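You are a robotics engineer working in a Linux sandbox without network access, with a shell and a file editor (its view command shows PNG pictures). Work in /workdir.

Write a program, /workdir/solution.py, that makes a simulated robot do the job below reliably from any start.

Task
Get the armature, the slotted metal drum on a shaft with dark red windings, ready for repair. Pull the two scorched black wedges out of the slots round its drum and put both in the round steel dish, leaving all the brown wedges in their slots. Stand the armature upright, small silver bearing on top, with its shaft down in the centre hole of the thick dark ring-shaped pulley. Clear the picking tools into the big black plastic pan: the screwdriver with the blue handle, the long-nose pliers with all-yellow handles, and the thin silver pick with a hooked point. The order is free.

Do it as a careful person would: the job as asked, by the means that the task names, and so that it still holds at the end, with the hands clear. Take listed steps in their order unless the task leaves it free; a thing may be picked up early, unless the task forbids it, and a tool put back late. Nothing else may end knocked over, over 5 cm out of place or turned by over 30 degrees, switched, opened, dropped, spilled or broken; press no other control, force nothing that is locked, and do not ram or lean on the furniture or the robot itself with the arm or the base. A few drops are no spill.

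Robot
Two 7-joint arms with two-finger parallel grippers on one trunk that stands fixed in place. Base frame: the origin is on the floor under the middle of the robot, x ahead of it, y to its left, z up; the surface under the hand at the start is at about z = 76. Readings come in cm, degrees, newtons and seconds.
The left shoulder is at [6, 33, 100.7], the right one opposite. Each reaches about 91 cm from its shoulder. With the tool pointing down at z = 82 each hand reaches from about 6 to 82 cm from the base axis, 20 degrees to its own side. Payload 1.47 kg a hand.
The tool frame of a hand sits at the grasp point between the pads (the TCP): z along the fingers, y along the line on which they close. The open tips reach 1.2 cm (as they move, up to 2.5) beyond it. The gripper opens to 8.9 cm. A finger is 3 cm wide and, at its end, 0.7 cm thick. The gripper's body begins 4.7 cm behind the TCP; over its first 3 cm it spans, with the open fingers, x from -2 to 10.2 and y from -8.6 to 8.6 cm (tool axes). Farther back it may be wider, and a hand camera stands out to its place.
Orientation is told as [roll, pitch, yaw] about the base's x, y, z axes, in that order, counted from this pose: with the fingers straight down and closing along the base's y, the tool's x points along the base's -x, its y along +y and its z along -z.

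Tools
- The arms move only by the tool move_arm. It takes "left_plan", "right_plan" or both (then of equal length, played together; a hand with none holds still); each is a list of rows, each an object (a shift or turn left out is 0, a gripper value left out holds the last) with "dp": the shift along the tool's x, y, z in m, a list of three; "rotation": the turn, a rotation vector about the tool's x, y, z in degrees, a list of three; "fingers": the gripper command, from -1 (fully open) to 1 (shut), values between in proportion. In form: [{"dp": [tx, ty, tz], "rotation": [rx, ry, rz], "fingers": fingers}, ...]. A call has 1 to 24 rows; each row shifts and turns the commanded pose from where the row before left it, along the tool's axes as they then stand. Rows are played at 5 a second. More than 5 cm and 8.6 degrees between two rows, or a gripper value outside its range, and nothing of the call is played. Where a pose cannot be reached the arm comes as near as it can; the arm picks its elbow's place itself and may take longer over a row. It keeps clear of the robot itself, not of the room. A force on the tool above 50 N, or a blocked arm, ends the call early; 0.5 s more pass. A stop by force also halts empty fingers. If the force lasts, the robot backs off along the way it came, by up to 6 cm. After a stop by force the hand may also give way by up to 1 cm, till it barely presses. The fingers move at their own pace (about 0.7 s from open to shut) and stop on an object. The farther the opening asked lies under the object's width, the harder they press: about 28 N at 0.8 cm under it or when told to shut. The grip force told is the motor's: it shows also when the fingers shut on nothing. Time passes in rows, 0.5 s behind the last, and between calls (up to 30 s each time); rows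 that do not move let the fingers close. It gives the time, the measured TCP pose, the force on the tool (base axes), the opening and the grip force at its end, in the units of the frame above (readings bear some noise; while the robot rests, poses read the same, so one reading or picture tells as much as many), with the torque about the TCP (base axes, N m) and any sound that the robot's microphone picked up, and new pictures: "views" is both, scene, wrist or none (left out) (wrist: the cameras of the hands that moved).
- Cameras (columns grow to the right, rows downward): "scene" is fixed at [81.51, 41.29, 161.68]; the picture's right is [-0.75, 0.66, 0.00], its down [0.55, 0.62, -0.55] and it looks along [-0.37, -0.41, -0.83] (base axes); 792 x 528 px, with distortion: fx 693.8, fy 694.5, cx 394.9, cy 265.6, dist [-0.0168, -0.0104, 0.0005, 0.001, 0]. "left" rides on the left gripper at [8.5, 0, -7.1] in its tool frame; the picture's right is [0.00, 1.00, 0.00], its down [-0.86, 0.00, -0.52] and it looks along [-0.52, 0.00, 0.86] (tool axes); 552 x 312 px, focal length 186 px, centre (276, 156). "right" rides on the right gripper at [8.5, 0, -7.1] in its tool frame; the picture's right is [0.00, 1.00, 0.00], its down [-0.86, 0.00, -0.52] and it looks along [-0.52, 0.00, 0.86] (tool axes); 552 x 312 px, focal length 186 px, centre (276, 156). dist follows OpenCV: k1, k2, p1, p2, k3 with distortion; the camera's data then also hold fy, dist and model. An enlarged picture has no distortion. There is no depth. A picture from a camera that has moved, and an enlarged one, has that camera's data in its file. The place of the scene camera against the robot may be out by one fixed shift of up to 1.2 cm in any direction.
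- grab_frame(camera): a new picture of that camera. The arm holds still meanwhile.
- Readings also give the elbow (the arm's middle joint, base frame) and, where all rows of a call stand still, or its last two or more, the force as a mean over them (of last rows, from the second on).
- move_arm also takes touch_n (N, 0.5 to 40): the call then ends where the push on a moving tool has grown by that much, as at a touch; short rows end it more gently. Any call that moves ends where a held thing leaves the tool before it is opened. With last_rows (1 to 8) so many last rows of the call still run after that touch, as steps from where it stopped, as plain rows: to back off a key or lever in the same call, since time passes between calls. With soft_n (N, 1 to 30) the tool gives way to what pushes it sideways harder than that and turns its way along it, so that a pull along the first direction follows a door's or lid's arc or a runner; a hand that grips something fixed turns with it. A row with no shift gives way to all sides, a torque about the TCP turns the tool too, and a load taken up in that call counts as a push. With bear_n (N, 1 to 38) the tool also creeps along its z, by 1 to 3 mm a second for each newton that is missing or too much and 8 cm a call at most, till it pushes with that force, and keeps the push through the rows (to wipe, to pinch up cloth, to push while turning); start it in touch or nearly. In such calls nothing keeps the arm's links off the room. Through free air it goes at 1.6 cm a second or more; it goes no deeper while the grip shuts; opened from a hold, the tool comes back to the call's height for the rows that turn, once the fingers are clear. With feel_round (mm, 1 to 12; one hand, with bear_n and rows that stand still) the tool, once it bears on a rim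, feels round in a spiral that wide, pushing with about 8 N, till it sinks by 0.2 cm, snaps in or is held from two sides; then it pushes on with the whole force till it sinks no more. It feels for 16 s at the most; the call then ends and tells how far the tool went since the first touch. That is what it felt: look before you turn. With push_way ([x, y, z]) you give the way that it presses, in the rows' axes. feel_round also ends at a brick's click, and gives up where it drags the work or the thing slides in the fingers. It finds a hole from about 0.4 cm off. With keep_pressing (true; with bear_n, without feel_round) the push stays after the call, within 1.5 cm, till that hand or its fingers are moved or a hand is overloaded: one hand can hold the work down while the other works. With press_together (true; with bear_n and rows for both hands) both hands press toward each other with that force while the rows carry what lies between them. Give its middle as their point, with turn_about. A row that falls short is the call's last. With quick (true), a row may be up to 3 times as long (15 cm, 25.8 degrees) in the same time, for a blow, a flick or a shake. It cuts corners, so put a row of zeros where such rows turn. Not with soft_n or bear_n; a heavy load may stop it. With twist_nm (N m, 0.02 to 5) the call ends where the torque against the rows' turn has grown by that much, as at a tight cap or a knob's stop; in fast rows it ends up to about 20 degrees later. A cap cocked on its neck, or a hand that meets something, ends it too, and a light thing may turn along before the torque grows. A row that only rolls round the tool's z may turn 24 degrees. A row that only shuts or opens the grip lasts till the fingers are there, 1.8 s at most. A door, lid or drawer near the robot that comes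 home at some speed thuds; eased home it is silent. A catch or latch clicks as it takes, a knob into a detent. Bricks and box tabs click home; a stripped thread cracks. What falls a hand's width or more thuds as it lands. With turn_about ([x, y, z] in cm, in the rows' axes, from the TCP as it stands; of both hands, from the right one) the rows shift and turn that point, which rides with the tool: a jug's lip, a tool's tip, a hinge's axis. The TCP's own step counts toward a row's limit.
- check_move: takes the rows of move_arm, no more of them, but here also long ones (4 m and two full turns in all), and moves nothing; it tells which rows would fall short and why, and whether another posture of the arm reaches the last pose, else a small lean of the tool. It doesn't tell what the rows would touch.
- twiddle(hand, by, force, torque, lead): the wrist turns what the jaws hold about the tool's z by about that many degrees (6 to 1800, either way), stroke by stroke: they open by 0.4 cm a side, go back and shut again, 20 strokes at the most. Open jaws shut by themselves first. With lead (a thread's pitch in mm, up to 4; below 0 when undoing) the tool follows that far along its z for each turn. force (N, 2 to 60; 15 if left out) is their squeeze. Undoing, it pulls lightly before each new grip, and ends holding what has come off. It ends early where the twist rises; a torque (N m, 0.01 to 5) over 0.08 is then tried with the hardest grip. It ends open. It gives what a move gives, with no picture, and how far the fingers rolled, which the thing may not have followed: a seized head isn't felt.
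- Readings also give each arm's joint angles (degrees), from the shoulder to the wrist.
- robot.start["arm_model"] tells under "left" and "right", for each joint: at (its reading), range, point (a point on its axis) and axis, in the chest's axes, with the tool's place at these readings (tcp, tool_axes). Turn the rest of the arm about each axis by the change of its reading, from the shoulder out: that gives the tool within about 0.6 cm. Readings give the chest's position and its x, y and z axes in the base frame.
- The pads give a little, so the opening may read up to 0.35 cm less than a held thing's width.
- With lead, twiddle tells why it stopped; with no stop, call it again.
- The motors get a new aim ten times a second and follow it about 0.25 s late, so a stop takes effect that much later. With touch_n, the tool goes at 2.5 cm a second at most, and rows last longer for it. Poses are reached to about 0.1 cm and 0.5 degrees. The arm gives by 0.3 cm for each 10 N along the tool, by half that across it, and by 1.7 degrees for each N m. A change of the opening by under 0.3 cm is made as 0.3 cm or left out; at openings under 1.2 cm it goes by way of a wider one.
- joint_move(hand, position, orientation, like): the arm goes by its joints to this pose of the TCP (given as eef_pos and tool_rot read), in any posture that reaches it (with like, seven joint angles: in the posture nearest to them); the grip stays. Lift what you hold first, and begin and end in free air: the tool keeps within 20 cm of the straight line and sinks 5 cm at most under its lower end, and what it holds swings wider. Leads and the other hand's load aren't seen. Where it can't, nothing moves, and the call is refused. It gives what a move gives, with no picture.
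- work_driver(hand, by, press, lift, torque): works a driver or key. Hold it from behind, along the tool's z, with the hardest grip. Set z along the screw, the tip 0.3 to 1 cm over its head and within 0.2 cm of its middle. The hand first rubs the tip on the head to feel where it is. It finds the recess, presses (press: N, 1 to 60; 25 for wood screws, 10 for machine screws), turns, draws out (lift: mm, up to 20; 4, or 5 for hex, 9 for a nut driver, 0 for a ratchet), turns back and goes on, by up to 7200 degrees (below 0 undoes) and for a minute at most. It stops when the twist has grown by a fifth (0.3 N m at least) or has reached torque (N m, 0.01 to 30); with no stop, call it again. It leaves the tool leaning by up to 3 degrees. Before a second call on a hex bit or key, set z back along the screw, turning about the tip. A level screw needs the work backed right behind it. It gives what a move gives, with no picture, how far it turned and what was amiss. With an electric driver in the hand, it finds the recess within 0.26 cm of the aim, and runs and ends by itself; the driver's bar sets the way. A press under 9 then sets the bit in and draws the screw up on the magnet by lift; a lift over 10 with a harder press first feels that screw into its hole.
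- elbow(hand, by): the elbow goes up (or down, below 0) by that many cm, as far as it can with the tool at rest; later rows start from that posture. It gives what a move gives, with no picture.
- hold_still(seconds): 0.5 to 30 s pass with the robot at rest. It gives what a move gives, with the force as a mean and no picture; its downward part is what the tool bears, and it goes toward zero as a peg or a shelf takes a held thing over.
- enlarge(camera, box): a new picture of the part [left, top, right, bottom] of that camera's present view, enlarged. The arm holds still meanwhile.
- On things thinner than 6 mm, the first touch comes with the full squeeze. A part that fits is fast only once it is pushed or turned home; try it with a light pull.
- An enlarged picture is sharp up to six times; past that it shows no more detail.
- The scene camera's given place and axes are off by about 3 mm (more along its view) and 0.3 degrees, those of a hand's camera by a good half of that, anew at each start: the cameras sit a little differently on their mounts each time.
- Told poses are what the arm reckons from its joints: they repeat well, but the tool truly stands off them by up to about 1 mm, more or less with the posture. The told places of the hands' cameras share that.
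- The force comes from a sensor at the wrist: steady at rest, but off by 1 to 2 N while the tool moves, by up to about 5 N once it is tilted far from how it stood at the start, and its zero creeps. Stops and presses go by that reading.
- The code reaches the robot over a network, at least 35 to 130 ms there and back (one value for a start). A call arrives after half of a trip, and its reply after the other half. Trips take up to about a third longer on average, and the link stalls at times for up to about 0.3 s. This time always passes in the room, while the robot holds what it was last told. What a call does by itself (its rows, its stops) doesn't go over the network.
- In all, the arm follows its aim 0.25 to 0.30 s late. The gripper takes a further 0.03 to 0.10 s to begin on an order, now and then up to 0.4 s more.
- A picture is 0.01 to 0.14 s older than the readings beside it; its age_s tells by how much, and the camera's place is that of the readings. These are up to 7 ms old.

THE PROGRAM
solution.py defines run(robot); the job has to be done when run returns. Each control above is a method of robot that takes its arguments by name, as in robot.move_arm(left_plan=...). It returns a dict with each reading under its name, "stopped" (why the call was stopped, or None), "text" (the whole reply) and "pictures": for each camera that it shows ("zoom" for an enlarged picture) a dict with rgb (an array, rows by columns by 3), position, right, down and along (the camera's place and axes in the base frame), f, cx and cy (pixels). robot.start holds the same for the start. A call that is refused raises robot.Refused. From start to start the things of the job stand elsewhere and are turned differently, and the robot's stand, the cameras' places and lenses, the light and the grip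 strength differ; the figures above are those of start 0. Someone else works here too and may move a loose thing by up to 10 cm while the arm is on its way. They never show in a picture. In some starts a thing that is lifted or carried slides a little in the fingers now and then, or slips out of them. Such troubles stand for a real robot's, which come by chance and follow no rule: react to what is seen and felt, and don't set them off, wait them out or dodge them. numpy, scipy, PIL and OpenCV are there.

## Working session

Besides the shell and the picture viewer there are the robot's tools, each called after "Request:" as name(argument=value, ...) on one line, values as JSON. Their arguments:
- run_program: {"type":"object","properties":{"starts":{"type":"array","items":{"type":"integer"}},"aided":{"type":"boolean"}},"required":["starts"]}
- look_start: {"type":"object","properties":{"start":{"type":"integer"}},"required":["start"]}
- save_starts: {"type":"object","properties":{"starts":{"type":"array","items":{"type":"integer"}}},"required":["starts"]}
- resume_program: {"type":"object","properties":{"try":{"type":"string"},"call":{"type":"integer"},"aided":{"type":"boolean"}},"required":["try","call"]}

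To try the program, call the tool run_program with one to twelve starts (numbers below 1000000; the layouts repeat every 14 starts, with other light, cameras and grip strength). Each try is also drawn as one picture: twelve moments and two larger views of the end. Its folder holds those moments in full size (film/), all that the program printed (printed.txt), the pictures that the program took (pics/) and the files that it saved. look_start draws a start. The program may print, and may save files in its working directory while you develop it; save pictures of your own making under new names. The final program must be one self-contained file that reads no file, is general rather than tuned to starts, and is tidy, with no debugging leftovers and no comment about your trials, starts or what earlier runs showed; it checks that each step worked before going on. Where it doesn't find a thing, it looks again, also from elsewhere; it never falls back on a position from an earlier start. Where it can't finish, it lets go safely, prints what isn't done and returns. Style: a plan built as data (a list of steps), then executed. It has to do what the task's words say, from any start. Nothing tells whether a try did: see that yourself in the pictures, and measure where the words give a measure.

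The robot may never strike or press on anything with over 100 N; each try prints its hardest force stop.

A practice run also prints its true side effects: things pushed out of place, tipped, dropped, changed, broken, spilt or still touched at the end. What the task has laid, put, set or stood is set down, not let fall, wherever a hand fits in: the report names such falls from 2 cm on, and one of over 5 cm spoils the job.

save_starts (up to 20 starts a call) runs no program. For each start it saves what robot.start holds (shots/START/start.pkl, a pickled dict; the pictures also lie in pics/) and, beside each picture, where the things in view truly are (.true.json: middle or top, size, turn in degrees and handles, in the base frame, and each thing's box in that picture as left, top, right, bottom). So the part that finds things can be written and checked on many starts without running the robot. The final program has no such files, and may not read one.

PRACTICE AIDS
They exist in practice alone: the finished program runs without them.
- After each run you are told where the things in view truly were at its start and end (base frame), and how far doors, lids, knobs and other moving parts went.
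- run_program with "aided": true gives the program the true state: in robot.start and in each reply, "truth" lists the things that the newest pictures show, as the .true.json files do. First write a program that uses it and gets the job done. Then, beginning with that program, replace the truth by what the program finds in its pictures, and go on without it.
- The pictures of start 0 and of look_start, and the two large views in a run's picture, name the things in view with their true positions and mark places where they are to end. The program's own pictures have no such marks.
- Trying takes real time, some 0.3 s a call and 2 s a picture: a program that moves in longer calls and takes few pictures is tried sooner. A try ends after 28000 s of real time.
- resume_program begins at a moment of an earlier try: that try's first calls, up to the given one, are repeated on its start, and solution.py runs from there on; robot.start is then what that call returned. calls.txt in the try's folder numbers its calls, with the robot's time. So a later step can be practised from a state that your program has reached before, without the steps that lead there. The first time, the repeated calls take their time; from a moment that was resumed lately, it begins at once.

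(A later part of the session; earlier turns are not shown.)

```bash
cd /workdir && cat src/h_job.py src/i_plan.py
```

```text
# --------------------------------------------------------------------------- the work

ARMATURE_WEIGHT = 5.0
DRUM_SQUEEZE = 6.2      # an opening that grips the drum at full force but spares the wedges if the drum slips out
LANES = {"screwdriver": (0.0, 1.2), "pliers": (1.8, -3.0), "pick": (0.0, 4.4)}     # along and across the pan

Load = namedtuple("Load", "name hand width trail")      # the trail leads from where the thing can be put back


def berths(name, holder, occupied):
    """The poses in which a thing's middle may be laid in the pan or the dish."""
    if name == "wedge":
        spot = at_height(holder.p, DISH_FLOOR) + 2.2 * heading(-90 + 180 * occupied)
        return [Pose(spot, turn(UP, yaw)) for yaw in range(0, 360, 45)]
    R = turn(UP, wrap(azimuth_of(holder.R[:, 0]) - 45, 180) + 45)
    along, across = LANES[name]
    lane = at_height(holder.p, TABLE + 0.4) + across * R[:, 1]
    return [Pose(lane + along * way[:, 0], way) for way in (R, rolled(R))]


class Job:
    """The checks and actions that the steps of the plan are made of."""

    def __init__(self, robot):
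        self.rig = Rig(robot)
        self.eyes = Eyes(self.rig)
        self.load = None
        self.tried = []             # the ways begun so far; a new try prefers another
        self.pulled = 0             # wedges that are out of their slots,
        self.in_dish = 0            # and that were last seen in the dish
        self.tried_slots = []       # directions from the armature's axis in which the fingers have been at work
        self.mishaps = []           # where a wedge may lie loose, the latest place first
        self.blind_turns = 0        # how often the armature was turned in search of a wedge
        self.cleared = set()        # the tools that have been seen in the pan

    # ----- shared moves

    def begin(self, topic, routes):
        """Bring a hand to the start of the best route, with the other one out of the way."""
        def repeats(route):
            return self.tried.count((topic, route.hand, route.detail[:-1]))

        routes = [route._replace(cost=route.cost + 3 * repeats(route)) for route in routes]
        route = self.rig.begin(routes, lambda route: self.rig.park(OTHER[route.hand]))
        self.tried.append((topic, route.hand, route.detail[:-1]))
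        return route

    def feel(self, hand, pose, force=3.0, step=0.3):
        """Creep to a pose; gives how far short of it a touch ended the move."""
        self.rig.slide(hand, [pose], step=step, swing=3.0, touch_n=force)
        return float(np.linalg.norm(self.rig.pose(hand).p - pose.p))

    def approach(self, hand, pose):
        if self.feel(hand, pose, 4.0, 1.5) > 1.0:
            raise Setback("the hand met something on its way")

    def clasp(self, hand, width, slack, limit=0.0):
        """Shut the fingers on something about so wide, though never to less than limit; gives their opening."""
        got = self.rig.set_opening(hand, limit)
        if abs(got - width) > slack:
            self.rig.set_opening(hand, got + 1.2)
            raise Setback(f"the fingers closed to {got:.2f} cm, not on something {width} cm wide")
        return got

    def note_whereabouts(self):
        """Remember that the load has come down below the hand."""
        below = level(self.rig.pose(self.load.hand).p, TABLE)
        self.eyes.known[self.load.name] = below
        if self.load.name in ("wedge", "armature"):
            self.mishaps.insert(0, below.p)

    def check_hold(self, stopped):
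        name, hand, width, _ = self.load
        least = DRUM_SQUEEZE + 0.4 if name == "armature" else 0.6 * width - 0.03
        if "left the tool" in (stopped or "") or self.rig.opening(hand) < least:
            self.note_whereabouts()
            self.load = None
            raise Setback(f"the {name} slipped out of the fingers")

    def carry(self, poses, step=2.5):
        hand = self.load.hand
        stopped = self.rig.slide(hand, poses, step=step)
        self.check_hold(stopped)
        if stopped or not self.rig.is_at(hand, poses[-1], within=1.0):
            self.load.trail.extend(poses[:np.argmin([distance(pose, self.rig.pose(hand)) for pose in poses])])
            raise Setback(f"the carry fell short: {stopped or 'out of reach'}")
        self.load.trail.extend(poses)

    def lower(self, depth, force):
        """Take the load down till it rests, about depth lower; gives by how much it came to rest too high."""
        start = self.rig.pose(self.load.hand)
        self.check_hold(self.rig.slide(self.load.hand, [shifted(start, -(depth + 1.2) * UP)], step=0.35, touch_n=force))
        return depth - start.p[2] + self.rig.pose(self.load.hand).p[2]

    def spread(self, hand, by):
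        self.rig.set_opening(hand, min(FULL_OPENING, self.rig.opening(hand) + by))

    def let_go(self, hand, by):
        self.spread(hand, by)
        self.load = None

    def put_back(self):
        """Take the load back the way it came, and set it down."""
        hand, trail = self.load.hand, self.load.trail
        self.rig.slide(hand, trail[:0:-1], step=1.5, swing=6.0, touch_n=10.0)
        here = self.rig.pose(hand)
        self.feel(hand, Pose(at_height(here.p, TABLE + 1.5), here.R), 3.0)
        self.note_whereabouts()
        self.let_go(hand, 1.3)

    def retreat(self, hand):
        """Bring a hand without a load up clear of everything."""
        here = self.rig.pose(hand)
        if here.p[2] < CRUISE - 1:
            if self.rig.is_gripping(hand):
                self.spread(hand, 1.6)
            away = unit(UP - here.R[:, 2]) if here.R[2, 2] < -0.8 else -here.R[:, 2]
            self.rig.slide(hand, [shifted(here, 7 * away)], step=1.5)
            self.rig.rise(hand)

    def withdraw(self):
        """Put down what is still held, and bring both hands up clear of everything."""
        if self.load:
            self.put_back()
        for hand in SIDE:
            self.retreat(hand)

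    def lay_in(self, holder, berth):
        """Set the load down at the berth that it has been brought over, following the holder if that has moved."""
        name, hand = self.load.name, self.load.hand
        for _ in range(3 if holder else 0):
            options = berths(name, self.eyes.follow(holder, hand), self.in_dish)
            before, berth = berth, max(options, key=lambda option: option.R[:, 0] @ berth.R[:, 0])
            if flat_distance(before.p, berth.p) < 0.5:
                break
            self.carry([carried(self.rig.pose(hand), before, berth)])
        too_high = self.lower(CARRY + GRIPS[name].sag - berth.p[2], 1.5 if name == "wedge" else 4.0)
        if too_high > 1.8 and name == "wedge":      # so light a touch may be the wavering of the force sensor
            too_high = self.lower(too_high, 2.5)
        if not -1.1 < too_high < 2.8:
            self.eyes.known.pop(holder, None)
            raise Setback(f"the {name} did not come down where it should")
        if name == "wedge" and not holder:
            self.note_whereabouts()
        self.let_go(hand, 1.4 if name == "wedge" else 0.9)
        self.eyes.known[name] = Pose(berth.p - GRIPS[name].middle * berth.R[:, 0], berth.R)

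    # ----- things that lie flat

    def pinch(self, name, hand, grasp, station, floor):
        """Feel down to the bench on both sides of a thing, and shut the fingers on it."""
        rig, grip = self.rig, GRIPS[name]
        width, lever = grip.widths[station], abs(grip.stations[station]) + FINGER_WIDTH / 2
        opening = rig.set_opening(hand, width + grip.spread + lever * np.radians(self.eyes.gapes.get(name, 0)))
        growth = tip_reach(width) - tip_reach(opening)
        on_mat = backed(grasp, -growth)
        self.approach(hand, shifted(on_mat, 3.5 * UP))
        self.feel(hand, shifted(on_mat, -0.9 * UP))
        if MAT + rig.pose(hand).p[2] - on_mat.p[2] > floor + grip.highest:
            raise Setback(f"the fingers did not get down beside the {name}")
        rig.slide(hand, [shifted(backed(rig.pose(hand), growth), -grip.press * UP)])
        self.load = Load(name, hand, self.clasp(hand, width, grip.slack), [rig.pose(hand)])

    def fetch(self, name, holder):
        """Pick a thing up and lay it in the holder, or half way there if no one hand reaches both."""
        rig, eyes = self.rig, self.eyes
        thing, places = eyes.known[name], berths(name, eyes.recall(holder), self.in_dish)
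        dish, armature = eyes.recall("dish"), eyes.known.get("armature")
        try:
            route = self.begin(name, fetch_routes(rig, name, thing, places, dish, armature))
        except OutOfReach:
            holder, spot = None, eyes.bare_spot()
            places = [Pose(spot, turn(UP, yaw)) for yaw in (0, 180)]
            route = self.begin(name, fetch_routes(rig, name, thing, places, dish, armature))
        hand, how = route.hand, route.detail
        berth = max(places, key=lambda place: place.R[:, 0] @ turn(UP, how.yaw) @ thing.R[:, 0])

        rig.set_opening(hand, FULL_OPENING)
        self.approach(hand, route.poses[1])
        seen = eyes.confirm(name, hand)
        swivel = wrap(azimuth_of(seen.R[:, 0]) - azimuth_of(thing.R[:, 0]), SHAPES[name].period)
        if has_moved(thing, seen) or abs(swivel) > 15:
            raise Setback(f"the {name} has been moved")
        thing = Pose(seen.p, turn(UP, swivel) @ thing.R)
        grasp = flat_grasp(name, thing, how)
        floor = DISH_FLOOR if flat_distance(grasp.p, dish.p) < extent("dish") - 1 else TABLE
        self.pinch(name, hand, grasp, how.station, floor + thing.p[2] - SHAPES[name].height)
        self.carry(flat_carry(name, thing, rig.pose(hand), berth, how.yaw - swivel, dish))
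        self.lay_in(holder, berth)

    def tool_is_in_pan(self, name):
        if name not in self.cleared:
            tool, pan = self.eyes.find(name), self.eyes.recall("pan")
            if flat_distance(tool.p, pan.p) < 25:
                pan = self.eyes.find("pan")
            along, across, _ = (tool.p + GRIPS[name].middle * tool.R[:, 0] - pan.p) @ pan.R
            if abs(along) < 9.5 and abs(across) < 6.8:
                self.cleared.add(name)
        return name in self.cleared

    def clear_tool(self, name):
        self.fetch(name, "pan")

    # ----- the armature

    def seated(self):
        """The pose of the armature in its seat, where it was seen last."""
        return level(self.eyes.known["armature"].p, SEATED)

    def armature_stands(self):
        return self.eyes.is_in_pulley(self.eyes.find("armature"))

    def take_armature(self, route):
        """Grip the armature by its drum and see that it comes up; gives where it lay and the grasp."""
        rig, hand = self.rig, route.hand
        rig.set_opening(hand, FULL_OPENING)
        self.approach(hand, route.poses[1])
        armature = self.eyes.armature_at(hand, self.eyes.known["armature"], 0.3)
        if has_moved(self.eyes.known["armature"], armature):
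            raise Setback("the armature has been moved")
        grasp = drum_grasp(armature, route.detail)
        self.approach(hand, backed(grasp, 5.5))
        unladen = rig.rest(hand)
        if self.feel(hand, grasp) > 0.6:
            raise Setback("the fingers met something on the way down")
        self.load = Load("armature", hand, self.clasp(hand, 2 * DRUM_RADIUS, 0.4, DRUM_SQUEEZE), [grasp])
        self.tried_slots, self.eyes.overview = [], []
        self.carry([shifted(grasp, 0.9 * UP)], step=0.3)
        if (unladen - rig.rest(hand))[2] < 0.65 * ARMATURE_WEIGHT:
            raise Setback("the armature slid in the fingers instead of coming up")
        return armature, grasp

    def right_armature(self):
        """Lay the armature down again in the open, in a way from which it can be stood."""
        pulley = self.eyes.recall("pulley")
        route = self.begin("righting", righting_routes(self.rig, self.eyes.known["armature"], pulley))
        armature, grasp = self.take_armature(route)
        self.carry(tipping_carry(self.rig.arms[route.hand], armature, grasp, pulley, route.detail))
        held = carried(armature, grasp, self.rig.pose(route.hand))
        self.lower(held.p[2] - LYING, 4.0)
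        self.let_go(route.hand, FULL_OPENING)
        self.eyes.known["armature"] = Pose(at_height(held.p, LYING), held.R)

    def turn_armature(self, out):
        """Turn the seated armature so that the slot at `out` faces the hands, or as far as one grip goes."""
        route = self.begin("turning", turning_routes(self.rig, self.seated(), self.eyes.known["pulley"], out))
        self.carry(turning_carry(*self.take_armature(route), route.detail.yaw))
        self.lower(0.9, 4.0)
        self.let_go(route.hand, FULL_OPENING)

    def stand_armature(self):
        rig, eyes = self.rig, self.eyes
        if eyes.known["armature"].R[2, 2] < -0.3:
            return self.right_armature()
        wedges, pulley = eyes.wedges(2 - self.pulled), eyes.recall("pulley")
        try:
            route = self.begin("armature", stand_routes(rig, eyes.known["armature"], pulley, wedges))
        except OutOfReach:
            return self.right_armature()
        hand = route.hand
        armature, grasp = self.take_armature(route)
        self.carry(tipping_carry(rig.arms[hand], armature, grasp, pulley, route.detail))

        pulley = eyes.follow("pulley", hand)
        here = rig.pose(hand)
        held = eyes.armature_at(hand, carried(armature, grasp, here), 1.5)
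        held = Pose(held.p, frame(held.R[:, 2], -here.R[:, 2]))
        above = carried(here, held, Pose(at_height(pulley.p, OVER_PULLEY), frame(UP, held.R[:, 0])))
        self.carry([Pose(at_height(here.p, above.p[2]), above.R), above])
        if not -1.1 < self.lower(OVER_PULLEY - SEATED, 4.0) < 1.2:
            eyes.known.pop("pulley")
            raise Setback("the shaft missed the hole")
        self.let_go(hand, FULL_OPENING)
        eyes.known["armature"] = level(pulley.p, SEATED)

    # ----- the wedges

    def dish_holds(self, count):
        if self.pulled >= count:
            self.in_dish = min(self.pulled, self.eyes.wedges_in_dish(self.pulled))
        return self.in_dish >= count

    def loose_wedge(self):
        """Whether a wedge lies loose at the place of some mishap."""
        return any(self.eyes.loose_wedge(place) for place in self.mishaps[:3])

    def clear_wedge(self, _count):
        """Bring one more wedge to the dish: one that has fallen, else one from its slot."""
        if self.pulled > self.in_dish and self.loose_wedge():
            return self.fetch("wedge", "dish")
        if self.pulled == 2:
            raise Lost("a wedge is nowhere to be seen")
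        if not self.armature_stands():
            return self.stand_armature()
        wedges = self.eyes.wedges(1, self.tried_slots)
        if wedges:
            try:
                return self.pull_wedge(wedges[0])
            except OutOfReach:
                self.withdraw()
        elif self.pulled == self.in_dish and self.loose_wedge():
            self.pulled += 1
            return self.fetch("wedge", "dish")
        elif self.blind_turns >= 4:
            raise Lost("no scorched wedge shows round the drum")
        self.blind_turns += not wedges
        self.turn_armature(wedges[0] if wedges else heading(WEDGES_FACE + 150))

    def steady(self, hand, other_heading):
        """Take the armature by its bearing, if that is within reach, nudging it toward the middle of the pulley."""
        seat = level(0.4 * self.seated().p + 0.6 * self.eyes.known["pulley"].p, SEATED)
        try:
            route = self.rig.begin(steady_routes(self.rig, hand, seat, other_heading))
        except OutOfReach:
            return
        self.rig.set_opening(hand, 4.4)
        self.approach(hand, route.poses[1])
        if self.feel(hand, route.poses[2]) > 0.8:
            raise Setback("the fingers met something on the way to the bearing")
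        self.clasp(hand, 2.4, 0.45)

    def pull_wedge(self, out):
        rig, eyes = self.rig, self.eyes
        berth = berths("wedge", eyes.recall("dish"), self.in_dish)[0]
        route = self.begin("pull", pull_routes(rig, self.seated(), unit(out * [1, 1, 0]), berth.p))
        hand = route.hand
        rig.set_opening(hand, FULL_OPENING)
        self.approach(hand, route.poses[1])
        self.steady(OTHER[hand], azimuth_of(-out))
        self.tried_slots.append(out)
        slots = eyes.slots_from(hand, 30)
        if not slots or slots[0].score < 0.6 * SURE_OF_WEDGE:
            raise Setback("the wedge is not where it seemed to be")
        out = unit(slots[0].way * [1, 1, 0])
        grasp = wedge_grasp(self.seated(), out, route.detail)
        rig.set_opening(hand, 1.7)
        self.approach(hand, backed(grasp, 1.6))
        self.feel(hand, backed(grasp, -0.8), 1.5, 0.2)
        rig.slide(hand, [backed(rig.pose(hand), 0.14)])
        width = self.clasp(hand, 0.25, 0.19)

        way = wedge_carry(rig.pose(hand), out, berth.p, route.poses[-1].R)
        rig.slide(hand, way[:1], step=0.2)
        if rig.opening(hand) < 0.5 * width:
            self.mishaps.insert(0, rig.pose(hand).p + 4 * out)
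            raise Setback("the fingers slid off the wedge")
        self.pulled, self.load = self.pulled + 1, Load("wedge", hand, width, [])
        if SIDE[hand] * berth.p[1] < 0:     # the way to the dish leads through the other arm
            self.carry([way.pop(1)])
            self.retreat(OTHER[hand])
            rig.park(OTHER[hand])
        self.carry(way[1:])
        self.load.trail.clear()
        self.lay_in("dish", berth)


# --------------------------------------------------------------------------- the plan

Step = namedtuple("Step", "goal check action arguments")
PLAN = [
    Step("the armature stands upright in the pulley", Job.armature_stands, Job.stand_armature, ()),
    Step("one scorched wedge lies in the dish", Job.dish_holds, Job.clear_wedge, (1,)),
    Step("both scorched wedges lie in the dish", Job.dish_holds, Job.clear_wedge, (2,)),
    Step("the pick lies in the pan", Job.tool_is_in_pan, Job.clear_tool, ("pick",)),
    Step("the screwdriver lies in the pan", Job.tool_is_in_pan, Job.clear_tool, ("screwdriver",)),
    Step("the pliers lie in the pan", Job.tool_is_in_pan, Job.clear_tool, ("pliers",)),
    Step("both scorched wedges still lie in the dish", Job.dish_holds, Job.clear_wedge, (2,)),
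    Step("the armature still stands in the pulley", Job.armature_stands, Job.stand_armature, ()),
]
TRIES, PASSES = 6, 2
FAULTS = (Setback, LookupError, ValueError, cv2.error)      # a fit can break down on a picture that shows too little


def carry_out(job, step):
    """Act till the step's check holds; gives whether it does."""
    tries = 0
    while tries <= TRIES:
        try:
            if step.check(job, *step.arguments):
                return True
            if tries < TRIES:
                step.action(job, *step.arguments)
        except FAULTS as fault:
            print(f"{type(fault).__name__} on the way to '{step.goal}': {fault}.")
            tries += 2 * isinstance(fault, Lost)
        with suppress(Setback):
            job.withdraw()
        tries += 1
    return False


def run(robot):
    job = Job(robot)
    for _ in range(PASSES):
        undone = [step for step in PLAN if not carry_out(job, step)]
        if not undone:
            break
    for hand in SIDE:
        with suppress(Setback):
            job.rig.park(hand)
    print("Not done: " + "; ".join(step.goal for step in undone) + "." if undone else "The job is done.")
```

```bash
cd /workdir && cat src/g_eyes.py
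```

```text
# --------------------------------------------------------------------------- looking

BALL = unit([np.roll((0, a, b), k) for a in (-1, 1) for b in (-1.62, 1.62) for k in range(3)])
MIDDLE_OF_BENCH = np.array([52.0, 0.0, TABLE])
SURVEYS = [[(34, 26), (64, 20)], [(44, 38), (58, 6), (30, 8)]]     # places to look down from, on each hand's side
ASIDES = np.array([(0, 0, 0), (-8, 0, 0), (0, -9, 0), (0, 9, 0)])   # a new search looks from elsewhere, for glare
SURE_OF_ARMATURE, SURE_OF_WEDGE = 0.37, 0.5
NOTHING = Sighting(0.0, None)

Slot = namedtuple("Slot", "score way")


def finger_screens(pose, opening):
    inner, tip = opening / 2 - 0.1, tip_reach(opening) + 0.1
    outline = [(0, tip), (1, tip), (0, tip - 4), (3.6, tip - 4), (4.2, -4.7), (0, -4.7)]
    clouds = [[(x, s * (inner + y), z) for x in (-1.7, 1.7) for y, z in outline] for s in (-1, 1)]
    clouds.append([(x, y, -4.7) for x in (-2, 2.4) for y in (-9, 9)])
    return [pose.p + np.array(cloud) @ pose.R.T for cloud in clouds]


def looking_down(eye, azimuth, tilt=0.0):
    """The pose of a hand whose camera is at eye and looks down, tipped by tilt toward azimuth."""
    R = leaning(azimuth, CAMERA_LEAN + tilt)
    return Pose(eye - R @ CAMERA_IN_TOOL, R)


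def has_moved(before, after):
    return flat_distance(before.p, after.p) > 2.0


class Eyes:
    """Finds things with the cameras and remembers where each was seen last."""

    def __init__(self, rig):
        self.rig, self.known, self.gapes, self.overview = rig, {}, {}, []
        self.vain_searches, self.searches_at = Counter(), Counter()
        self.first = dict(rig.robot.start["pictures"])
        self.first_poses = {hand: rig.pose(hand) for hand in SIDE}

    # ----- pictures

    def screens(self, camera, subject=None):
        """What hides the scene from a camera: the fingers, the arms, and a load unless the picture is of that."""
        clouds = []
        for hand, arm in self.rig.arms.items():
            pose, opening = self.rig.pose(hand), self.rig.opening(hand)
            clouds += finger_screens(pose, opening)
            if self.rig.is_gripping(hand) and (subject is None or np.linalg.norm(subject - pose.p) > 6):
                clouds.append(pose.p + 0.7 * opening * BALL)
            if hand != camera:
                centres, radii = arm.balls(self.rig.posture(hand))
                clouds += [centre + 0.85 * radius * BALL for centre, radius in zip(centres[0, :-1], radii)]
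        return clouds

    def frame(self, camera, subject=None):
        return View(self.rig.call("grab_frame", camera=camera)["pictures"][camera], self.screens(camera, subject))

    def zoom(self, camera, centre, radius):
        """A picture enlarged so far that it just holds a ball of this radius."""
        lens, size = View(self.first[camera]), np.array(self.first[camera]["rgb"].shape[1::-1])
        point = centre
        if camera in SIDE:      # the lens stands where the hand stood in its first picture
            point = carried(Pose(centre, np.eye(3)), self.rig.pose(camera), self.first_poses[camera]).p
        corners = np.clip(lens.project(point + radius * 1.15 * BALL), 0, size)
        part = np.clip(np.max(np.ptp(corners, axis=0) / size), 1 / 6, 1)
        if part > 0.9:
            return self.frame(camera, centre)
        corner = np.clip((corners.min(axis=0) + corners.max(axis=0) - part * size) / 2, 0, size - part * size)
        box = np.concatenate([corner, corner + part * size]).round(1).tolist()
        reply = self.rig.call("enlarge", camera=camera, box=box)
        return View(reply["pictures"]["zoom"], self.screens(camera, centre))

    def bring_camera(self, routes):
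        """Begin the best of the routes, with the other hand out of the way; gives the hand."""
        route = self.rig.begin(routes, self.rig.make_room)
        self.rig.set_opening(route.hand, FULL_OPENING)
        return route.hand

    def look_down_on(self, point):
        routes = []
        for hand, aside, short in itertools.product(SIDE, (0, -25, 25, -60, 60), (4, 10, 18, -6)):
            azimuth = azimuth_of(point - self.rig.arms[hand].shoulder) + aside
            eye = at_height(point, CRUISE + 11) - short * heading(azimuth)
            pose = looking_down(eye, azimuth, short - 4)
            if short <= 4 and self.rig.is_at(hand, pose, within=5, turned=12):
                return hand
            crossing = max(0.0, -SIDE[hand] * point[1] - 5) / 3
            way = flat_distance(self.rig.pose(hand).p, point) / 15
            routes.append(Route(hand, [pose], abs(short - 4) + abs(aside) / 8 + crossing + way))
        return self.bring_camera(routes)

    def survey(self, round_):
        """Picture the whole bench from above; the second round does it from other places and with the scene camera."""
        self.overview = []
        for hand in SIDE:
            self.rig.park(hand)
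        if round_:
            self.overview.append(self.frame("scene"))
        for hand, side in SIDE.items():
            for x, y in SURVEYS[round_]:
                poses = [looking_down(np.array([x, side * y, CRUISE + 13]), side * aside) for aside in (0, -25, 25)]
                self.bring_camera([Route(hand, [pose], 2 * k) for k, pose in enumerate(poses)])
                self.overview.append(self.frame(hand))

    # ----- things

    @staticmethod
    def candidates(name, views, centre, radius, count):
        if name == "armature":
            return [s.pose for s in spot_windings(views, centre, radius, count) if s.score > 0.08]
        spares = 9 * count if SHAPES[name].tells else 0
        sightings = [s for s in spot_flat(name, views, centre, radius, count + spares) if s.score > 0.2]
        if SHAPES[name].tells:
            sightings = best_first(measure_flat(name, views, s.pose) for s in sightings)
        return [s.pose for s in sightings[:count]]

    def examine(self, name, camera, guess):
        """Take a close look at a place; gives what fits the thing best there."""
        if name == "armature":
            view = self.zoom(camera, guess.p, 8.0)
            fit = pose_armature(view, spot_windings([view], guess.p, 5, 1)[0].pose.p)
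            return fit._replace(score=fit.score * FAIR_FIT / SURE_OF_ARMATURE)
        centre = at_height(guess.p, SHAPES[name].height)
        return best_flat(name, self.zoom(camera, centre, extent(name) + 2), centre, 3)

    def watch(self, name, camera, guess):
        """Look for a thing at and round a place without moving; gives what fits it best."""
        best = self.examine(name, camera, guess)
        if best.score < CLEAR_FIT or has_moved(guess, best.pose):
            for other in self.candidates(name, [self.frame(camera)], guess.p, 22, 3):
                best = best_first([best, self.examine(name, camera, other)])[0]
                if best.score >= CLEAR_FIT:
                    break
        return best

    def triangulate(self, name, guess, above):
        """Look at a place from two sides. A look-alike of another height seems to shift, and counts for nothing."""
        one, other = (self.examine(name, self.look_down_on(above + 10 * heading(by)), guess) for by in (90, -90))
        if flat_distance(one.pose.p, other.pose.p) > 0.7:
            return NOTHING
        return Sighting((one.score + other.score) / 2, Pose((one.pose.p + other.pose.p) / 2, one.pose.R))

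    def visit(self, name, guess, aside):
        """Bring a camera over a place, or so far aside of it; gives what fits the thing best there."""
        try:
            if name == "pulley":
                return self.triangulate(name, guess, guess.p + aside)
            return self.watch(name, self.look_down_on(guess.p + aside), guess)
        except OutOfReach:
            return NOTHING

    def accept(self, name, sighting):
        """Remember a sighting if it is good enough; gives whether it is."""
        if sighting.score >= FAIR_FIT:
            self.known[name], self.gapes[name] = sighting.pose, sighting.gape
        return sighting.score >= FAIR_FIT

    def searches(self, name):
        """Lists of places to look for a thing: where it was seen last, then the likeliest in ever fresher surveys."""
        if name in self.known:
            yield [self.known[name]]
            del self.known[name]
        for round_ in ([None] if self.overview else []) + [0, 1]:
            if round_ is not None:
                self.survey(round_)
            yield self.candidates(name, self.overview, MIDDLE_OF_BENCH, 56, 3)

    def find(self, name):
        """The pose of a thing, from a fresh look at it from above. A fit that is only fair has to beat its rivals."""
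        for guesses, aside in zip(self.searches(name), ASIDES) if self.vain_searches[name] < 2 else ():
            best = NOTHING
            for guess in guesses:
                if best.score < CLEAR_FIT:
                    best = best_first([best, self.visit(name, guess, aside)])[0]
            if self.accept(name, best):
                return best.pose
        self.vain_searches[name] += 1
        raise Lost(f"the {name} is nowhere to be seen")

    def recall(self, name):
        return self.known[name] if name in self.known else self.find(name)

    def confirm(self, name, hand):
        """The pose of a thing that the hand has come near."""
        known = self.known[name]
        if name == "wedge":     # its slant hides which way it points, so only its place is taken anew
            bars = list(dark_bars(self.zoom(hand, known.p, 3), known.p, 0.7))
            is_there = bars and self.accept(name, Sighting(CLEAR_FIT, Pose(bars[0].pose.p, known.R)))
        else:
            is_there = any(self.accept(name, self.watch(name, camera, known)) for camera in (hand, "scene"))
        if not is_there:
            raise Setback(f"the {name} is no longer where it was")
        return self.known[name]

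    def follow(self, name, hand):
        """The pose of the thing that a load is about to be put in: the known one, unless it is clearly elsewhere."""
        for camera in (hand, "scene"):
            known = self.known[name]
            score, pose, _ = best_flat(name, self.frame(camera), known.p, 12)
            if has_moved(known, pose) and score >= CLEAR_FIT:
                self.known[name] = pose
            if not has_moved(self.known[name], pose) and score >= 0.75 * FAIR_FIT:
                break
        return self.known[name]

    def is_in_pulley(self, armature):
        """Whether the armature stands at the height of its seat, in the middle of the pulley."""
        if not is_at_seat_height(armature):
            return False
        rim = best_flat("pulley's rim", self.zoom(self.look_down_on(armature.p), armature.p, 8), armature.p, 1.3)
        if rim.score >= 0.85 * FAIR_FIT:
            self.known["pulley"] = rim.pose
        return "pulley" in self.known and not has_moved(self.known["pulley"], armature)

    def armature_at(self, camera, guess, give):
        """The pose of the armature if it is about at guess."""
        sighting = measure_armature(self.zoom(camera, guess.p + guess.R[:, 2], 6.5), guess, give)
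        if sighting.score < 0.85 * SURE_OF_ARMATURE:
            raise Setback("the armature is not where it should be")
        return sighting.pose

    def slots_from(self, hand, within):
        """The slots within an angle of a hand's camera: how clearly a wedge sticks out of each, and its direction."""
        known = self.known["armature"]
        guess, give = (level(known.p, SEATED), 0.12) if is_at_seat_height(known) else (known, 0.3)
        armature = self.known["armature"] = self.armature_at(hand, guess, give)
        eye = self.rig.pose(hand).p + self.rig.pose(hand).R @ CAMERA_IN_TOOL
        R = frame(armature.R[:, 2], eye - armature.p)
        directions, signs = wedge_signs(self.zoom(hand, armature.p + R @ [3.2, 0, 0.7], 2.6), armature)
        in_front = directions @ R[:, 0] > np.cos(np.radians(within))
        return best_first(map(Slot, signs[in_front], directions[in_front]))

    def look_across(self, armature, side):
        """Bring a camera to where it sees a side of the armature well, at a slant to its axis."""
        routes = []
        for hand, aside, slant in itertools.product(SIDE, (0, -15, 15), (50, 62, 42)):
            back = frame(armature.R[:, 2], side) @ turn(UP, aside) @ turn([0, 1, 0], slant)[:, 2]
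            eye = armature.p + back * (CRUISE + 9 - armature.p[2]) / max(back[2], 0.55)
            tilt = np.degrees(np.arccos(back[2]))
            azimuth = azimuth_of(-back if tilt > 20 else eye - self.rig.arms[hand].shoulder)
            pose = looking_down(at_height(eye, CRUISE + 11), azimuth, max(0.0, tilt - 25))
            routes.append(Route(hand, [pose], abs(aside) / 5 + abs(slant - 50) / 5))
        return self.bring_camera(routes)

    def wedges(self, wanted, empty=()):
        """Directions to the scorched wedges that stick out of the armature; looks round it till enough are seen.

        Slots at which the fingers have closed on nothing count for less."""
        armature, found = self.known["armature"], []
        sides = [heading(WEDGES_FACE + by) for by in (24, -24, 70, -70, -115)] if stands(armature) else [UP]
        for side in sides:
            if len(found) >= wanted:
                break
            try:
                slots = self.slots_from(self.look_across(armature, side), 32 if stands(armature) else 42)
            except Setback:
                continue
            for score, way in slots:
                doubt = 0.2 * sum(way @ other > 0.985 for other in empty)
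                if score - doubt >= SURE_OF_WEDGE and all(way @ other < 0.93 for other in found):
                    found.append(way)
        return found[:wanted]

    def wedges_in_dish(self, expected):
        """How many wedges lie in the dish. One on its edge hardly shows from above, so too few call for more looks."""
        floor, count = at_height(self.find("dish").p, DISH_FLOOR), 0
        for aside in ASIDES:
            if count < expected:
                with suppress(OutOfReach):
                    view = self.zoom(self.look_down_on(floor + aside), floor, 7)
                    count = max(count, count_wedges(view, floor, 5.4))
        return count

    def wedge_lies_at(self, guess, eye):
        """Whether what looked like a wedge from eye does so from elsewhere, at the same place on the bench."""
        for by in (120, -120):
            with suppress(OutOfReach):
                view = self.zoom(self.look_down_on(guess.p + 9 * heading(azimuth_of(eye - guess.p) + by)), guess.p, 3)
                if any(flat_distance(s.pose.p, guess.p) < 0.6 for s in spot_wedges(view, at_height(guess.p, MAT), 2)):
                    self.known["wedge"] = guess
                    return True
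        return False

    def loose_wedge(self, near):
        """Whether a wedge lies loose about there, outside the dish. Each search of a place is from another side."""
        aside = ASIDES[self.searches_at[tuple(near)] % len(ASIDES)]
        self.searches_at[tuple(near)] += 1
        dish, hand, sightings = self.recall("dish"), self.look_down_on(near + 1.3 * aside), []
        ahead = heading(azimuth_of(self.rig.pose(hand).R[:, 0]))
        for along, across in ((0, 0), (-8, 0), (8, 0), (0, -14), (0, 14)):
            tile = at_height(near, MAT) + along * ahead + across * np.cross(UP, ahead)
            view = self.zoom(hand, tile, 5)
            for sighting in spot_wedges(view, tile, 9):
                is_new = all(flat_distance(sighting.pose.p, other.pose.p) > 1 for other in sightings)
                if is_new and flat_distance(sighting.pose.p, dish.p) > extent("dish"):
                    sightings.append(sighting)
        return any(self.wedge_lies_at(sighting.pose, view.eye) for sighting in best_first(sightings)[:4])

    def bare_spot(self):
        """A wide empty place on the bench that both hands reach."""
        between = np.array([40.0, 0.0, TABLE])
        patch = Patch([self.frame(self.look_down_on(between))], level(between, TABLE), 32, 2)
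        light = patch.maps["light"]
        bare = (patch.clear == 0) | (np.abs(light - np.percentile(light[patch.clear > 0], 70)) < 0.3)
        room = cv2.distanceTransform(bare.astype(np.uint8), cv2.DIST_L2, 5) / patch.scale
        for name in ("dish", "pan"):
            middle = at_height(self.recall(name).p, TABLE)
            room = np.minimum(room, np.linalg.norm(patch.points - middle, axis=-1) - extent(name))
        worth = np.minimum(room, 12) - 0.1 * np.linalg.norm(patch.points - between, axis=-1)
        return patch.points[peaks(patch.within(worth.astype(np.float32), 16), 1, 1)[0]]
```

```bash
cd /workdir && cat src/f_routes.py
```

```text
# --------------------------------------------------------------------------- grasps and routes

# Places along a thing to take it by, its widths there, their slack, the extra opening on the way down,
# how high above the bench the finger tips may stop, how far they press into it as they shut, the thing's middle,
# and how far its far end sags if it pivots in the grip. Where a thing flares toward its tail, the raised corners
# of leaning fingers would ride over it. A very thin one is nipped by their low corners, which stand aside by toe.
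Grip = namedtuple("Grip", "stations widths slack spread highest press middle sag flaring toe", defaults=((), 0.0))
GRIPS = {
    "screwdriver": Grip((-6.5, -5.0), (2.6, 2.6), 0.45, 1.1, 1.7, -0.05, 0.0, 8.0),
    "pliers": Grip((-3.2, 1.0, -5.4), (3.95, 1.9, 4.3), 0.6, 1.15, 0.85, 0.1, -2.2, 4.0, flaring=(0, 2)),
    "pick": Grip((1.9, 0.6, 3.4), (0.85, 0.85, 0.85), 0.2, 1.5, 0.85, -0.03, 0.6, 3.0),
    "wedge": Grip((0.0,), (0.3,), 0.22, 1.4, 0.7, 0.4, 0.0, 0.0, toe=0.85),
}
LEAN_COSTS = {0: 0, 10: 1, 18: 3, 28: 7, -15: 6}
MAT = TABLE + 0.5
DISH_FLOOR = TABLE + 1.4
OVER_PULLEY = SEATED + 5.0      # heights of the armature's middle: with its shaft clear of the pulley,
OVER_MAT = SEATED + 2.4         # and clear of the small things on the mat
WEDGES_FACE = -142.0            # the azimuth from which one hand reaches both wedges while the other steadies
CARRY = TABLE + 8.0             # finger tips pass over the rims at this height
FINGER_WIDTH = 3.0
HAND_CORNERS = np.array([(x, s * y, z) for s in (-1, 1) for x, y, z in
                         [(2, 3, -4.7), (2, 7, -4.7), (-2, 3, -4.7), (-2, 7, -4.7), (6, 2, -4.7), (10, 2, -4.7),
                          (1.5, 4, -2), (-1.5, 4, -2)]])
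OPEN_TIPS = np.array([(x, s * y, 1.5) for s in (-1, 1) for x in (-1.5, 1.5) for y in (4.4, 5.2)])

Fetch = namedtuple("Fetch", "station way lean yaw")
Stand = namedtuple("Stand", "side slant camera_up tilt yaw")
Pull = namedtuple("Pull", "tilt skew")


def flat_grasp(name, thing, how):
    """The pose in which the fingers straddle a thing that lies flat, their lowest corners on the mat."""
    grip = GRIPS[name]
    R = leaning(azimuth_of(thing.R[:, 0]) + how.way, how.lean)
    point = at_height(thing.p + grip.stations[how.station] * thing.R[:, 0], MAT)
    aside = 0.4 * FINGER_WIDTH * R[2, 0] + grip.toe * np.sign(how.lean)
    lowest_corner = 0.5 * FINGER_WIDTH * abs(R[2, 0]) * UP + aside * R[:, 0] * [1, 1, 0]
    return Pose(point + lowest_corner - tip_reach(grip.widths[how.station]) * R[:, 2], R)


def turning_point(start, goal, dish):
    """A point between start and the robot from which the way to goal passes wide of the dish, if it can."""
    def room(point):
        return min(13, round(min(flat_distance(point + f * (goal - point), dish.p) for f in np.linspace(0, 1, 9))))

    return max((np.array([min(start[0], goal[0] + ahead), *start[1:]]) for ahead in (12, 16, 20, 24)), key=room)


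def flat_carry(name, thing, grasp, berth, yaw, dish):
    """Lift the thing, draw it off the clutter toward the robot and up, then turn it and bring it over its berth."""
    grip, rise = GRIPS[name], (CARRY + tip_reach(0) - grasp.p[2]) * UP
    lifted, middle = shifted(grasp, rise), thing.p + grip.middle * thing.R[:, 0] + rise
    corner = turning_point(middle, berth.p, dish) + grip.sag * UP
    drawn = shifted(lifted, corner - middle)
    return [lifted, drawn] + swung(drawn, corner, yaw, at_height(berth.p, corner[2]))


def crowding(pose, armature):
    """A cost for a hand whose body comes close to the armature."""
    if armature is None:
        return 0.0
    corners = pose.p + HAND_CORNERS @ pose.R.T
    gap = min(np.linalg.norm(corners - armature.p - s * armature.R[:, 2], axis=1).min() - r
              for s, r in ((0.0, 4.0), (2.8, 1.6), (4.6, 1.2)))
    return 8.0 * max(0.0, 2.5 - gap)


def is_tail_side_raised(how):
    return how.lean * heading(how.way)[0] < 0


def is_firm(grip, how):
    """Whether the fingers get a firm hold of a thing when they lean in this way."""
    return not (is_tail_side_raised(how) and how.station in grip.flaring or grip.toe and not how.lean)


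def fetch_routes(rig, name, thing, berths, dish, armature):
    grip, routes = GRIPS[name], []
    hows = map(Fetch._make, itertools.product(range(len(grip.stations)), (0, 180), LEAN_COSTS, [0]))
    for hand, how in itertools.product(SIDE, [how for how in hows if is_firm(grip, how)]):
        grasp = flat_grasp(name, thing, how)
        hover = shifted(grasp, 6 * UP)
        cost = 3 * how.station + LEAN_COSTS[how.lean] + crowding(grasp, armature)
        if grip.toe and is_tail_side_raised(how):       # the fingers would stand on its more cluttered side
            cost += 7
        for berth in berths:
            for yaw in both_ways(azimuth_of(berth.R[:, 0]) - azimuth_of(thing.R[:, 0])):
                carry = flat_carry(name, thing, grasp, berth, yaw, dish)
                poses = [rig.over(hand, hover), hover, grasp] + carry + [shifted(carry[-1], -(8 + grip.sag) * UP)]
                routes.append(Route(hand, poses, cost + abs(yaw) / 90, how._replace(yaw=round(yaw))))
    return routes


def side_frame(armature, side):
    """The armature's axes, the first pointing to the side that the hand comes from.

    That side is an azimuth where it stands, and an angle from the top where it lies."""
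    if stands(armature):
        return frame(armature.R[:, 2], heading(side))
    return frame(armature.R[:, 2], UP) @ turn(UP, side)


def drum_grasp(armature, how):
    """The pose with the fingers on two sides of the drum and the hand slanting off the armature's axis."""
    R = side_frame(armature, how.side) @ turn([0, 1, 0], how.slant)
    tips = armature.p - 0.13 * armature.R[:, 2] - 1.1 * R[:, 2] - 0.4 * R[:, 0]
    return Pose(tips + tip_reach(2 * DRUM_RADIUS) * R[:, 2], frame(-R[:, 2], R[:, 0] * (-1 if how.camera_up else 1)))


def facing(armature, side):
    """The azimuth to which the hand's side of the armature points once it has been tipped upright."""
    return side if stands(armature) else azimuth_of(-armature.R[:, 2])


def carried(grasp, thing, goal):
    """Where the hand that holds the thing so has to be for the thing to be at goal."""
    Q = goal.R @ thing.R.T
    return Pose(goal.p + Q @ (grasp.p - thing.p), Q @ grasp.R)


def scrapes(pose):
    """Whether the body of the hand comes down among the things on the mat."""
    return (pose.p + HAND_CORNERS @ pose.R.T)[:, 2].min() < TABLE + 2.8 or pose.R[2, 2] > -0.45


def stubbing(grasp, pulley):
    """A cost for open fingers that would come down on the pulley or the mat before they are round the drum."""
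    tips = grasp.p + OPEN_TIPS @ grasp.R.T
    ground = np.where(np.linalg.norm((tips - pulley.p)[:, :2], axis=1) < extent("pulley") + 0.3, pulley.p[2], MAT)
    return 25 * max(0.0, np.max(ground - tips[:, 2]))


def drum_grasps(rig, armature, pulley, slants):
    """Routes as far as a grasp on the drum."""
    sides = range(80, 281, 20) if stands(armature) else (0, 15, -15, 25, -25)
    for hand, side, slant, camera_up in itertools.product(SIDE, sides, slants, (True, False)):
        how = Stand(side, slant, camera_up, 0, 0)
        grasp = drum_grasp(armature, how)
        hover = backed(grasp, 7)
        if not scrapes(grasp):
            cost = stubbing(grasp, pulley) + (abs(side - 180) / 30 if stands(armature) else abs(side) / 8)
            yield Route(hand, [rig.over(hand, hover), hover, grasp], cost, how)


def extended(route, poses, cost, how):
    return Route(route.hand, route.poses + poses, route.cost + cost, how)


def tipping_carry(arm, armature, grasp, pulley, how):
    """Lift the armature, turn it where the arm has room, and hold it at its new tilt just short of the pulley."""
    off = (armature.p - pulley.p) * [1, 1, 0]
    in_front = np.linalg.norm(off) > 11.5 and unit(off)[0] < -0.7
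    middle = at_height(armature.p, max(LYING, armature.p[2]) + 2.6 if in_front else OVER_PULLEY)
    lifted = shifted(grasp, middle - armature.p)
    turning = swung(lifted, middle, how.yaw, middle)
    inward = max((arm.drawn_in(pose, 2.0).p - pose.p for pose in turning), key=np.linalg.norm)
    short = (at_height(pulley.p, OVER_MAT) + 12 * unit(off + inward) if in_front
             else at_height(pulley.p, OVER_PULLEY) + 12 * heading(180))
    goal = Pose(short, turn(UP, facing(armature, how.side) + how.yaw) @ turn([0, 1, 0], -how.tilt))
    tipped = carried(grasp, Pose(armature.p, side_frame(armature, how.side)), goal)
    return [lifted] + [shifted(pose, inward) for pose in [lifted] + turning] + [tipped]


def stand_routes(rig, armature, pulley, wedges):
    """Ways to stand the armature in the pulley, cheapest where its scorched wedges come to face the hands."""
    routes = []
    for route in drum_grasps(rig, armature, pulley, (45, 53, 37, 60)):
        grasp, (side, slant, camera_up, _, _) = route.poses[-1], route.detail
        held = Pose(armature.p, side_frame(armature, side))
        offset = azimuth_of(np.sum(wedges, axis=0) @ held.R) if len(wedges) else 0.0
        for end in WEDGES_FACE - 9 + np.array([0, -8, 8, -18, -30, -45, -60, -80, 20]):
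            seated = carried(grasp, held, Pose(at_height(pulley.p, SEATED), turn(UP, end)))
            seating = [shifted(seated, (OVER_PULLEY - SEATED) * UP), seated]
            miss = abs(wrap(end + offset - WEDGES_FACE))
            for yaw in both_ways(end - facing(armature, side)):
                how = route.detail._replace(yaw=round(yaw))
                carry = tipping_carry(rig.arms[route.hand], armature, grasp, pulley, how)
                cost = 20 * np.tanh(miss / 70) + abs(yaw) / 90 + abs(slant - 45) / 5 + 6 * (not camera_up)
                routes.append(extended(route, carry + seating, cost, how))
    return [route for route in routes if not scrapes(route.poses[-1])]


def turning_carry(armature, grasp, yaw):
    """Turn the armature about its axis, lifted off its seat but with the shaft in the hole."""
    return swung(shifted(grasp, 0.9 * UP), armature.p, yaw, armature.p)


def turning_routes(rig, armature, pulley, out):
    """Ways to turn the seated armature, cheapest where they bring the slot at `out` to face the hands."""
    wanted, routes = wrap(WEDGES_FACE - azimuth_of(out)), []
    for route, share in itertools.product(drum_grasps(rig, armature, pulley, (45, 53, 37)), (1, 0.75, 0.55, 0.35)):
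        how = route.detail._replace(yaw=round(share * wanted))
        cost = abs(wanted - how.yaw) / 5 + abs(how.slant - 45) / 5 + 6 * (not how.camera_up)
        routes.append(extended(route, turning_carry(armature, route.poses[-1], how.yaw), cost, how))
    return routes


def righting_routes(rig, armature, pulley):
    """Ways to lay the armature down in front of the pulley: bearing up, or else at least turned toward the robot."""
    tilts, routes = {RESTING_TILTS[0], round(np.degrees(np.arccos(armature.R[2, 2])))}, []
    grasps = drum_grasps(rig, armature, pulley, range(30, 151, 15))
    for route, tilt, yaw in itertools.product(grasps, tilts, range(-180, 181, 45)):
        grasp, how = route.poses[-1], route.detail._replace(tilt=tilt, yaw=yaw)
        carry = tipping_carry(rig.arms[route.hand], armature, grasp, pulley, how)
        laid = Pose(at_height(carry[-1].p, LYING), carry[-1].R)
        cost = abs(yaw) / 45 + 8 * (2 + grasp.R[2, 2] + laid.R[2, 2])
        if tilt != RESTING_TILTS[0]:
            cost += 15 + 15 * max(0.0, 0.3 - heading(facing(armature, how.side) + yaw)[0])
        routes.append(extended(route, carry + [laid], cost, how))
    return [route for route in routes if not scrapes(route.poses[-1])]


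def wedge_grasp(armature, out, how):
    """The pose with the finger tips against the drum's upper edge, on either side of a wedge."""
    R = leaning(azimuth_of(-out) + how.skew, how.tilt)
    edge = armature.p + DRUM_RADIUS * out + DRUM_TOP * armature.R[:, 2]
    return Pose(edge + 0.33 * R[:, 0] - (tip_reach(0) - 0.03) * R[:, 2], R)


def wedge_carry(grasp, out, berth, release):
    """Draw the wedge up out of its slot and away from the armature, and bring it over its berth."""
    drawn = shifted(grasp, 1.6 * UP)
    return [drawn, shifted(drawn, 5 * out), Pose(at_height(berth, CARRY) - tip_reach(0) * release[:, 2], release)]


def pull_routes(rig, armature, out, berth):
    routes = []
    for hand, tilt, skew, lean in itertools.product(SIDE, (45, 54, 62), (0, -9, 9), (0, 22)):
        how = Pull(tilt, skew)
        grasp = wedge_grasp(armature, out, how)
        hover = backed(grasp, 2)
        outward = azimuth_of(berth - rig.arms[hand].shoulder)
        aside = 0 if lean else 20 * np.sign(wrap(azimuth_of(-out) - outward))
        carry = wedge_carry(grasp, out, berth, leaning(outward + aside, lean))
        viewpoint = shifted(grasp, 11 * out + 4 * UP)
        poses = [rig.over(hand, viewpoint), viewpoint, hover, grasp] + carry + [shifted(carry[-1], -8 * UP)]
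        routes.append(Route(hand, poses, (tilt - 45) / 4 + abs(skew) + lean / 10 + 8 * (hand == "left"), how))
    return routes


def bearing_grasp(armature, R):
    """The pose with the lower corners of the fingers on the bearing."""
    upward = R[:, 0] * np.sign(R[2, 0])
    return Pose(armature.p + 3.7 * armature.R[:, 2] + 1.5 * upward - 2.2 * R[:, 2], R)


def steady_routes(rig, hand, armature, other_heading):
    """Ways to take the standing armature by its bearing, well aside of the other hand."""
    routes = []
    for apart, tilt, camera_up in itertools.product((90, 100, 115), (50, 60, 40), (False, True)):
        R = leaning(other_heading - SIDE[hand] * apart, tilt)
        grasp = bearing_grasp(armature, R if camera_up else rolled(R))
        hover = backed(grasp, 7)
        cost = abs(apart - 100) / 5 + abs(tilt - 50) / 4 + 10 * camera_up
        routes.append(Route(hand, [rig.over(hand, hover), hover, grasp], cost))
    return routes
```

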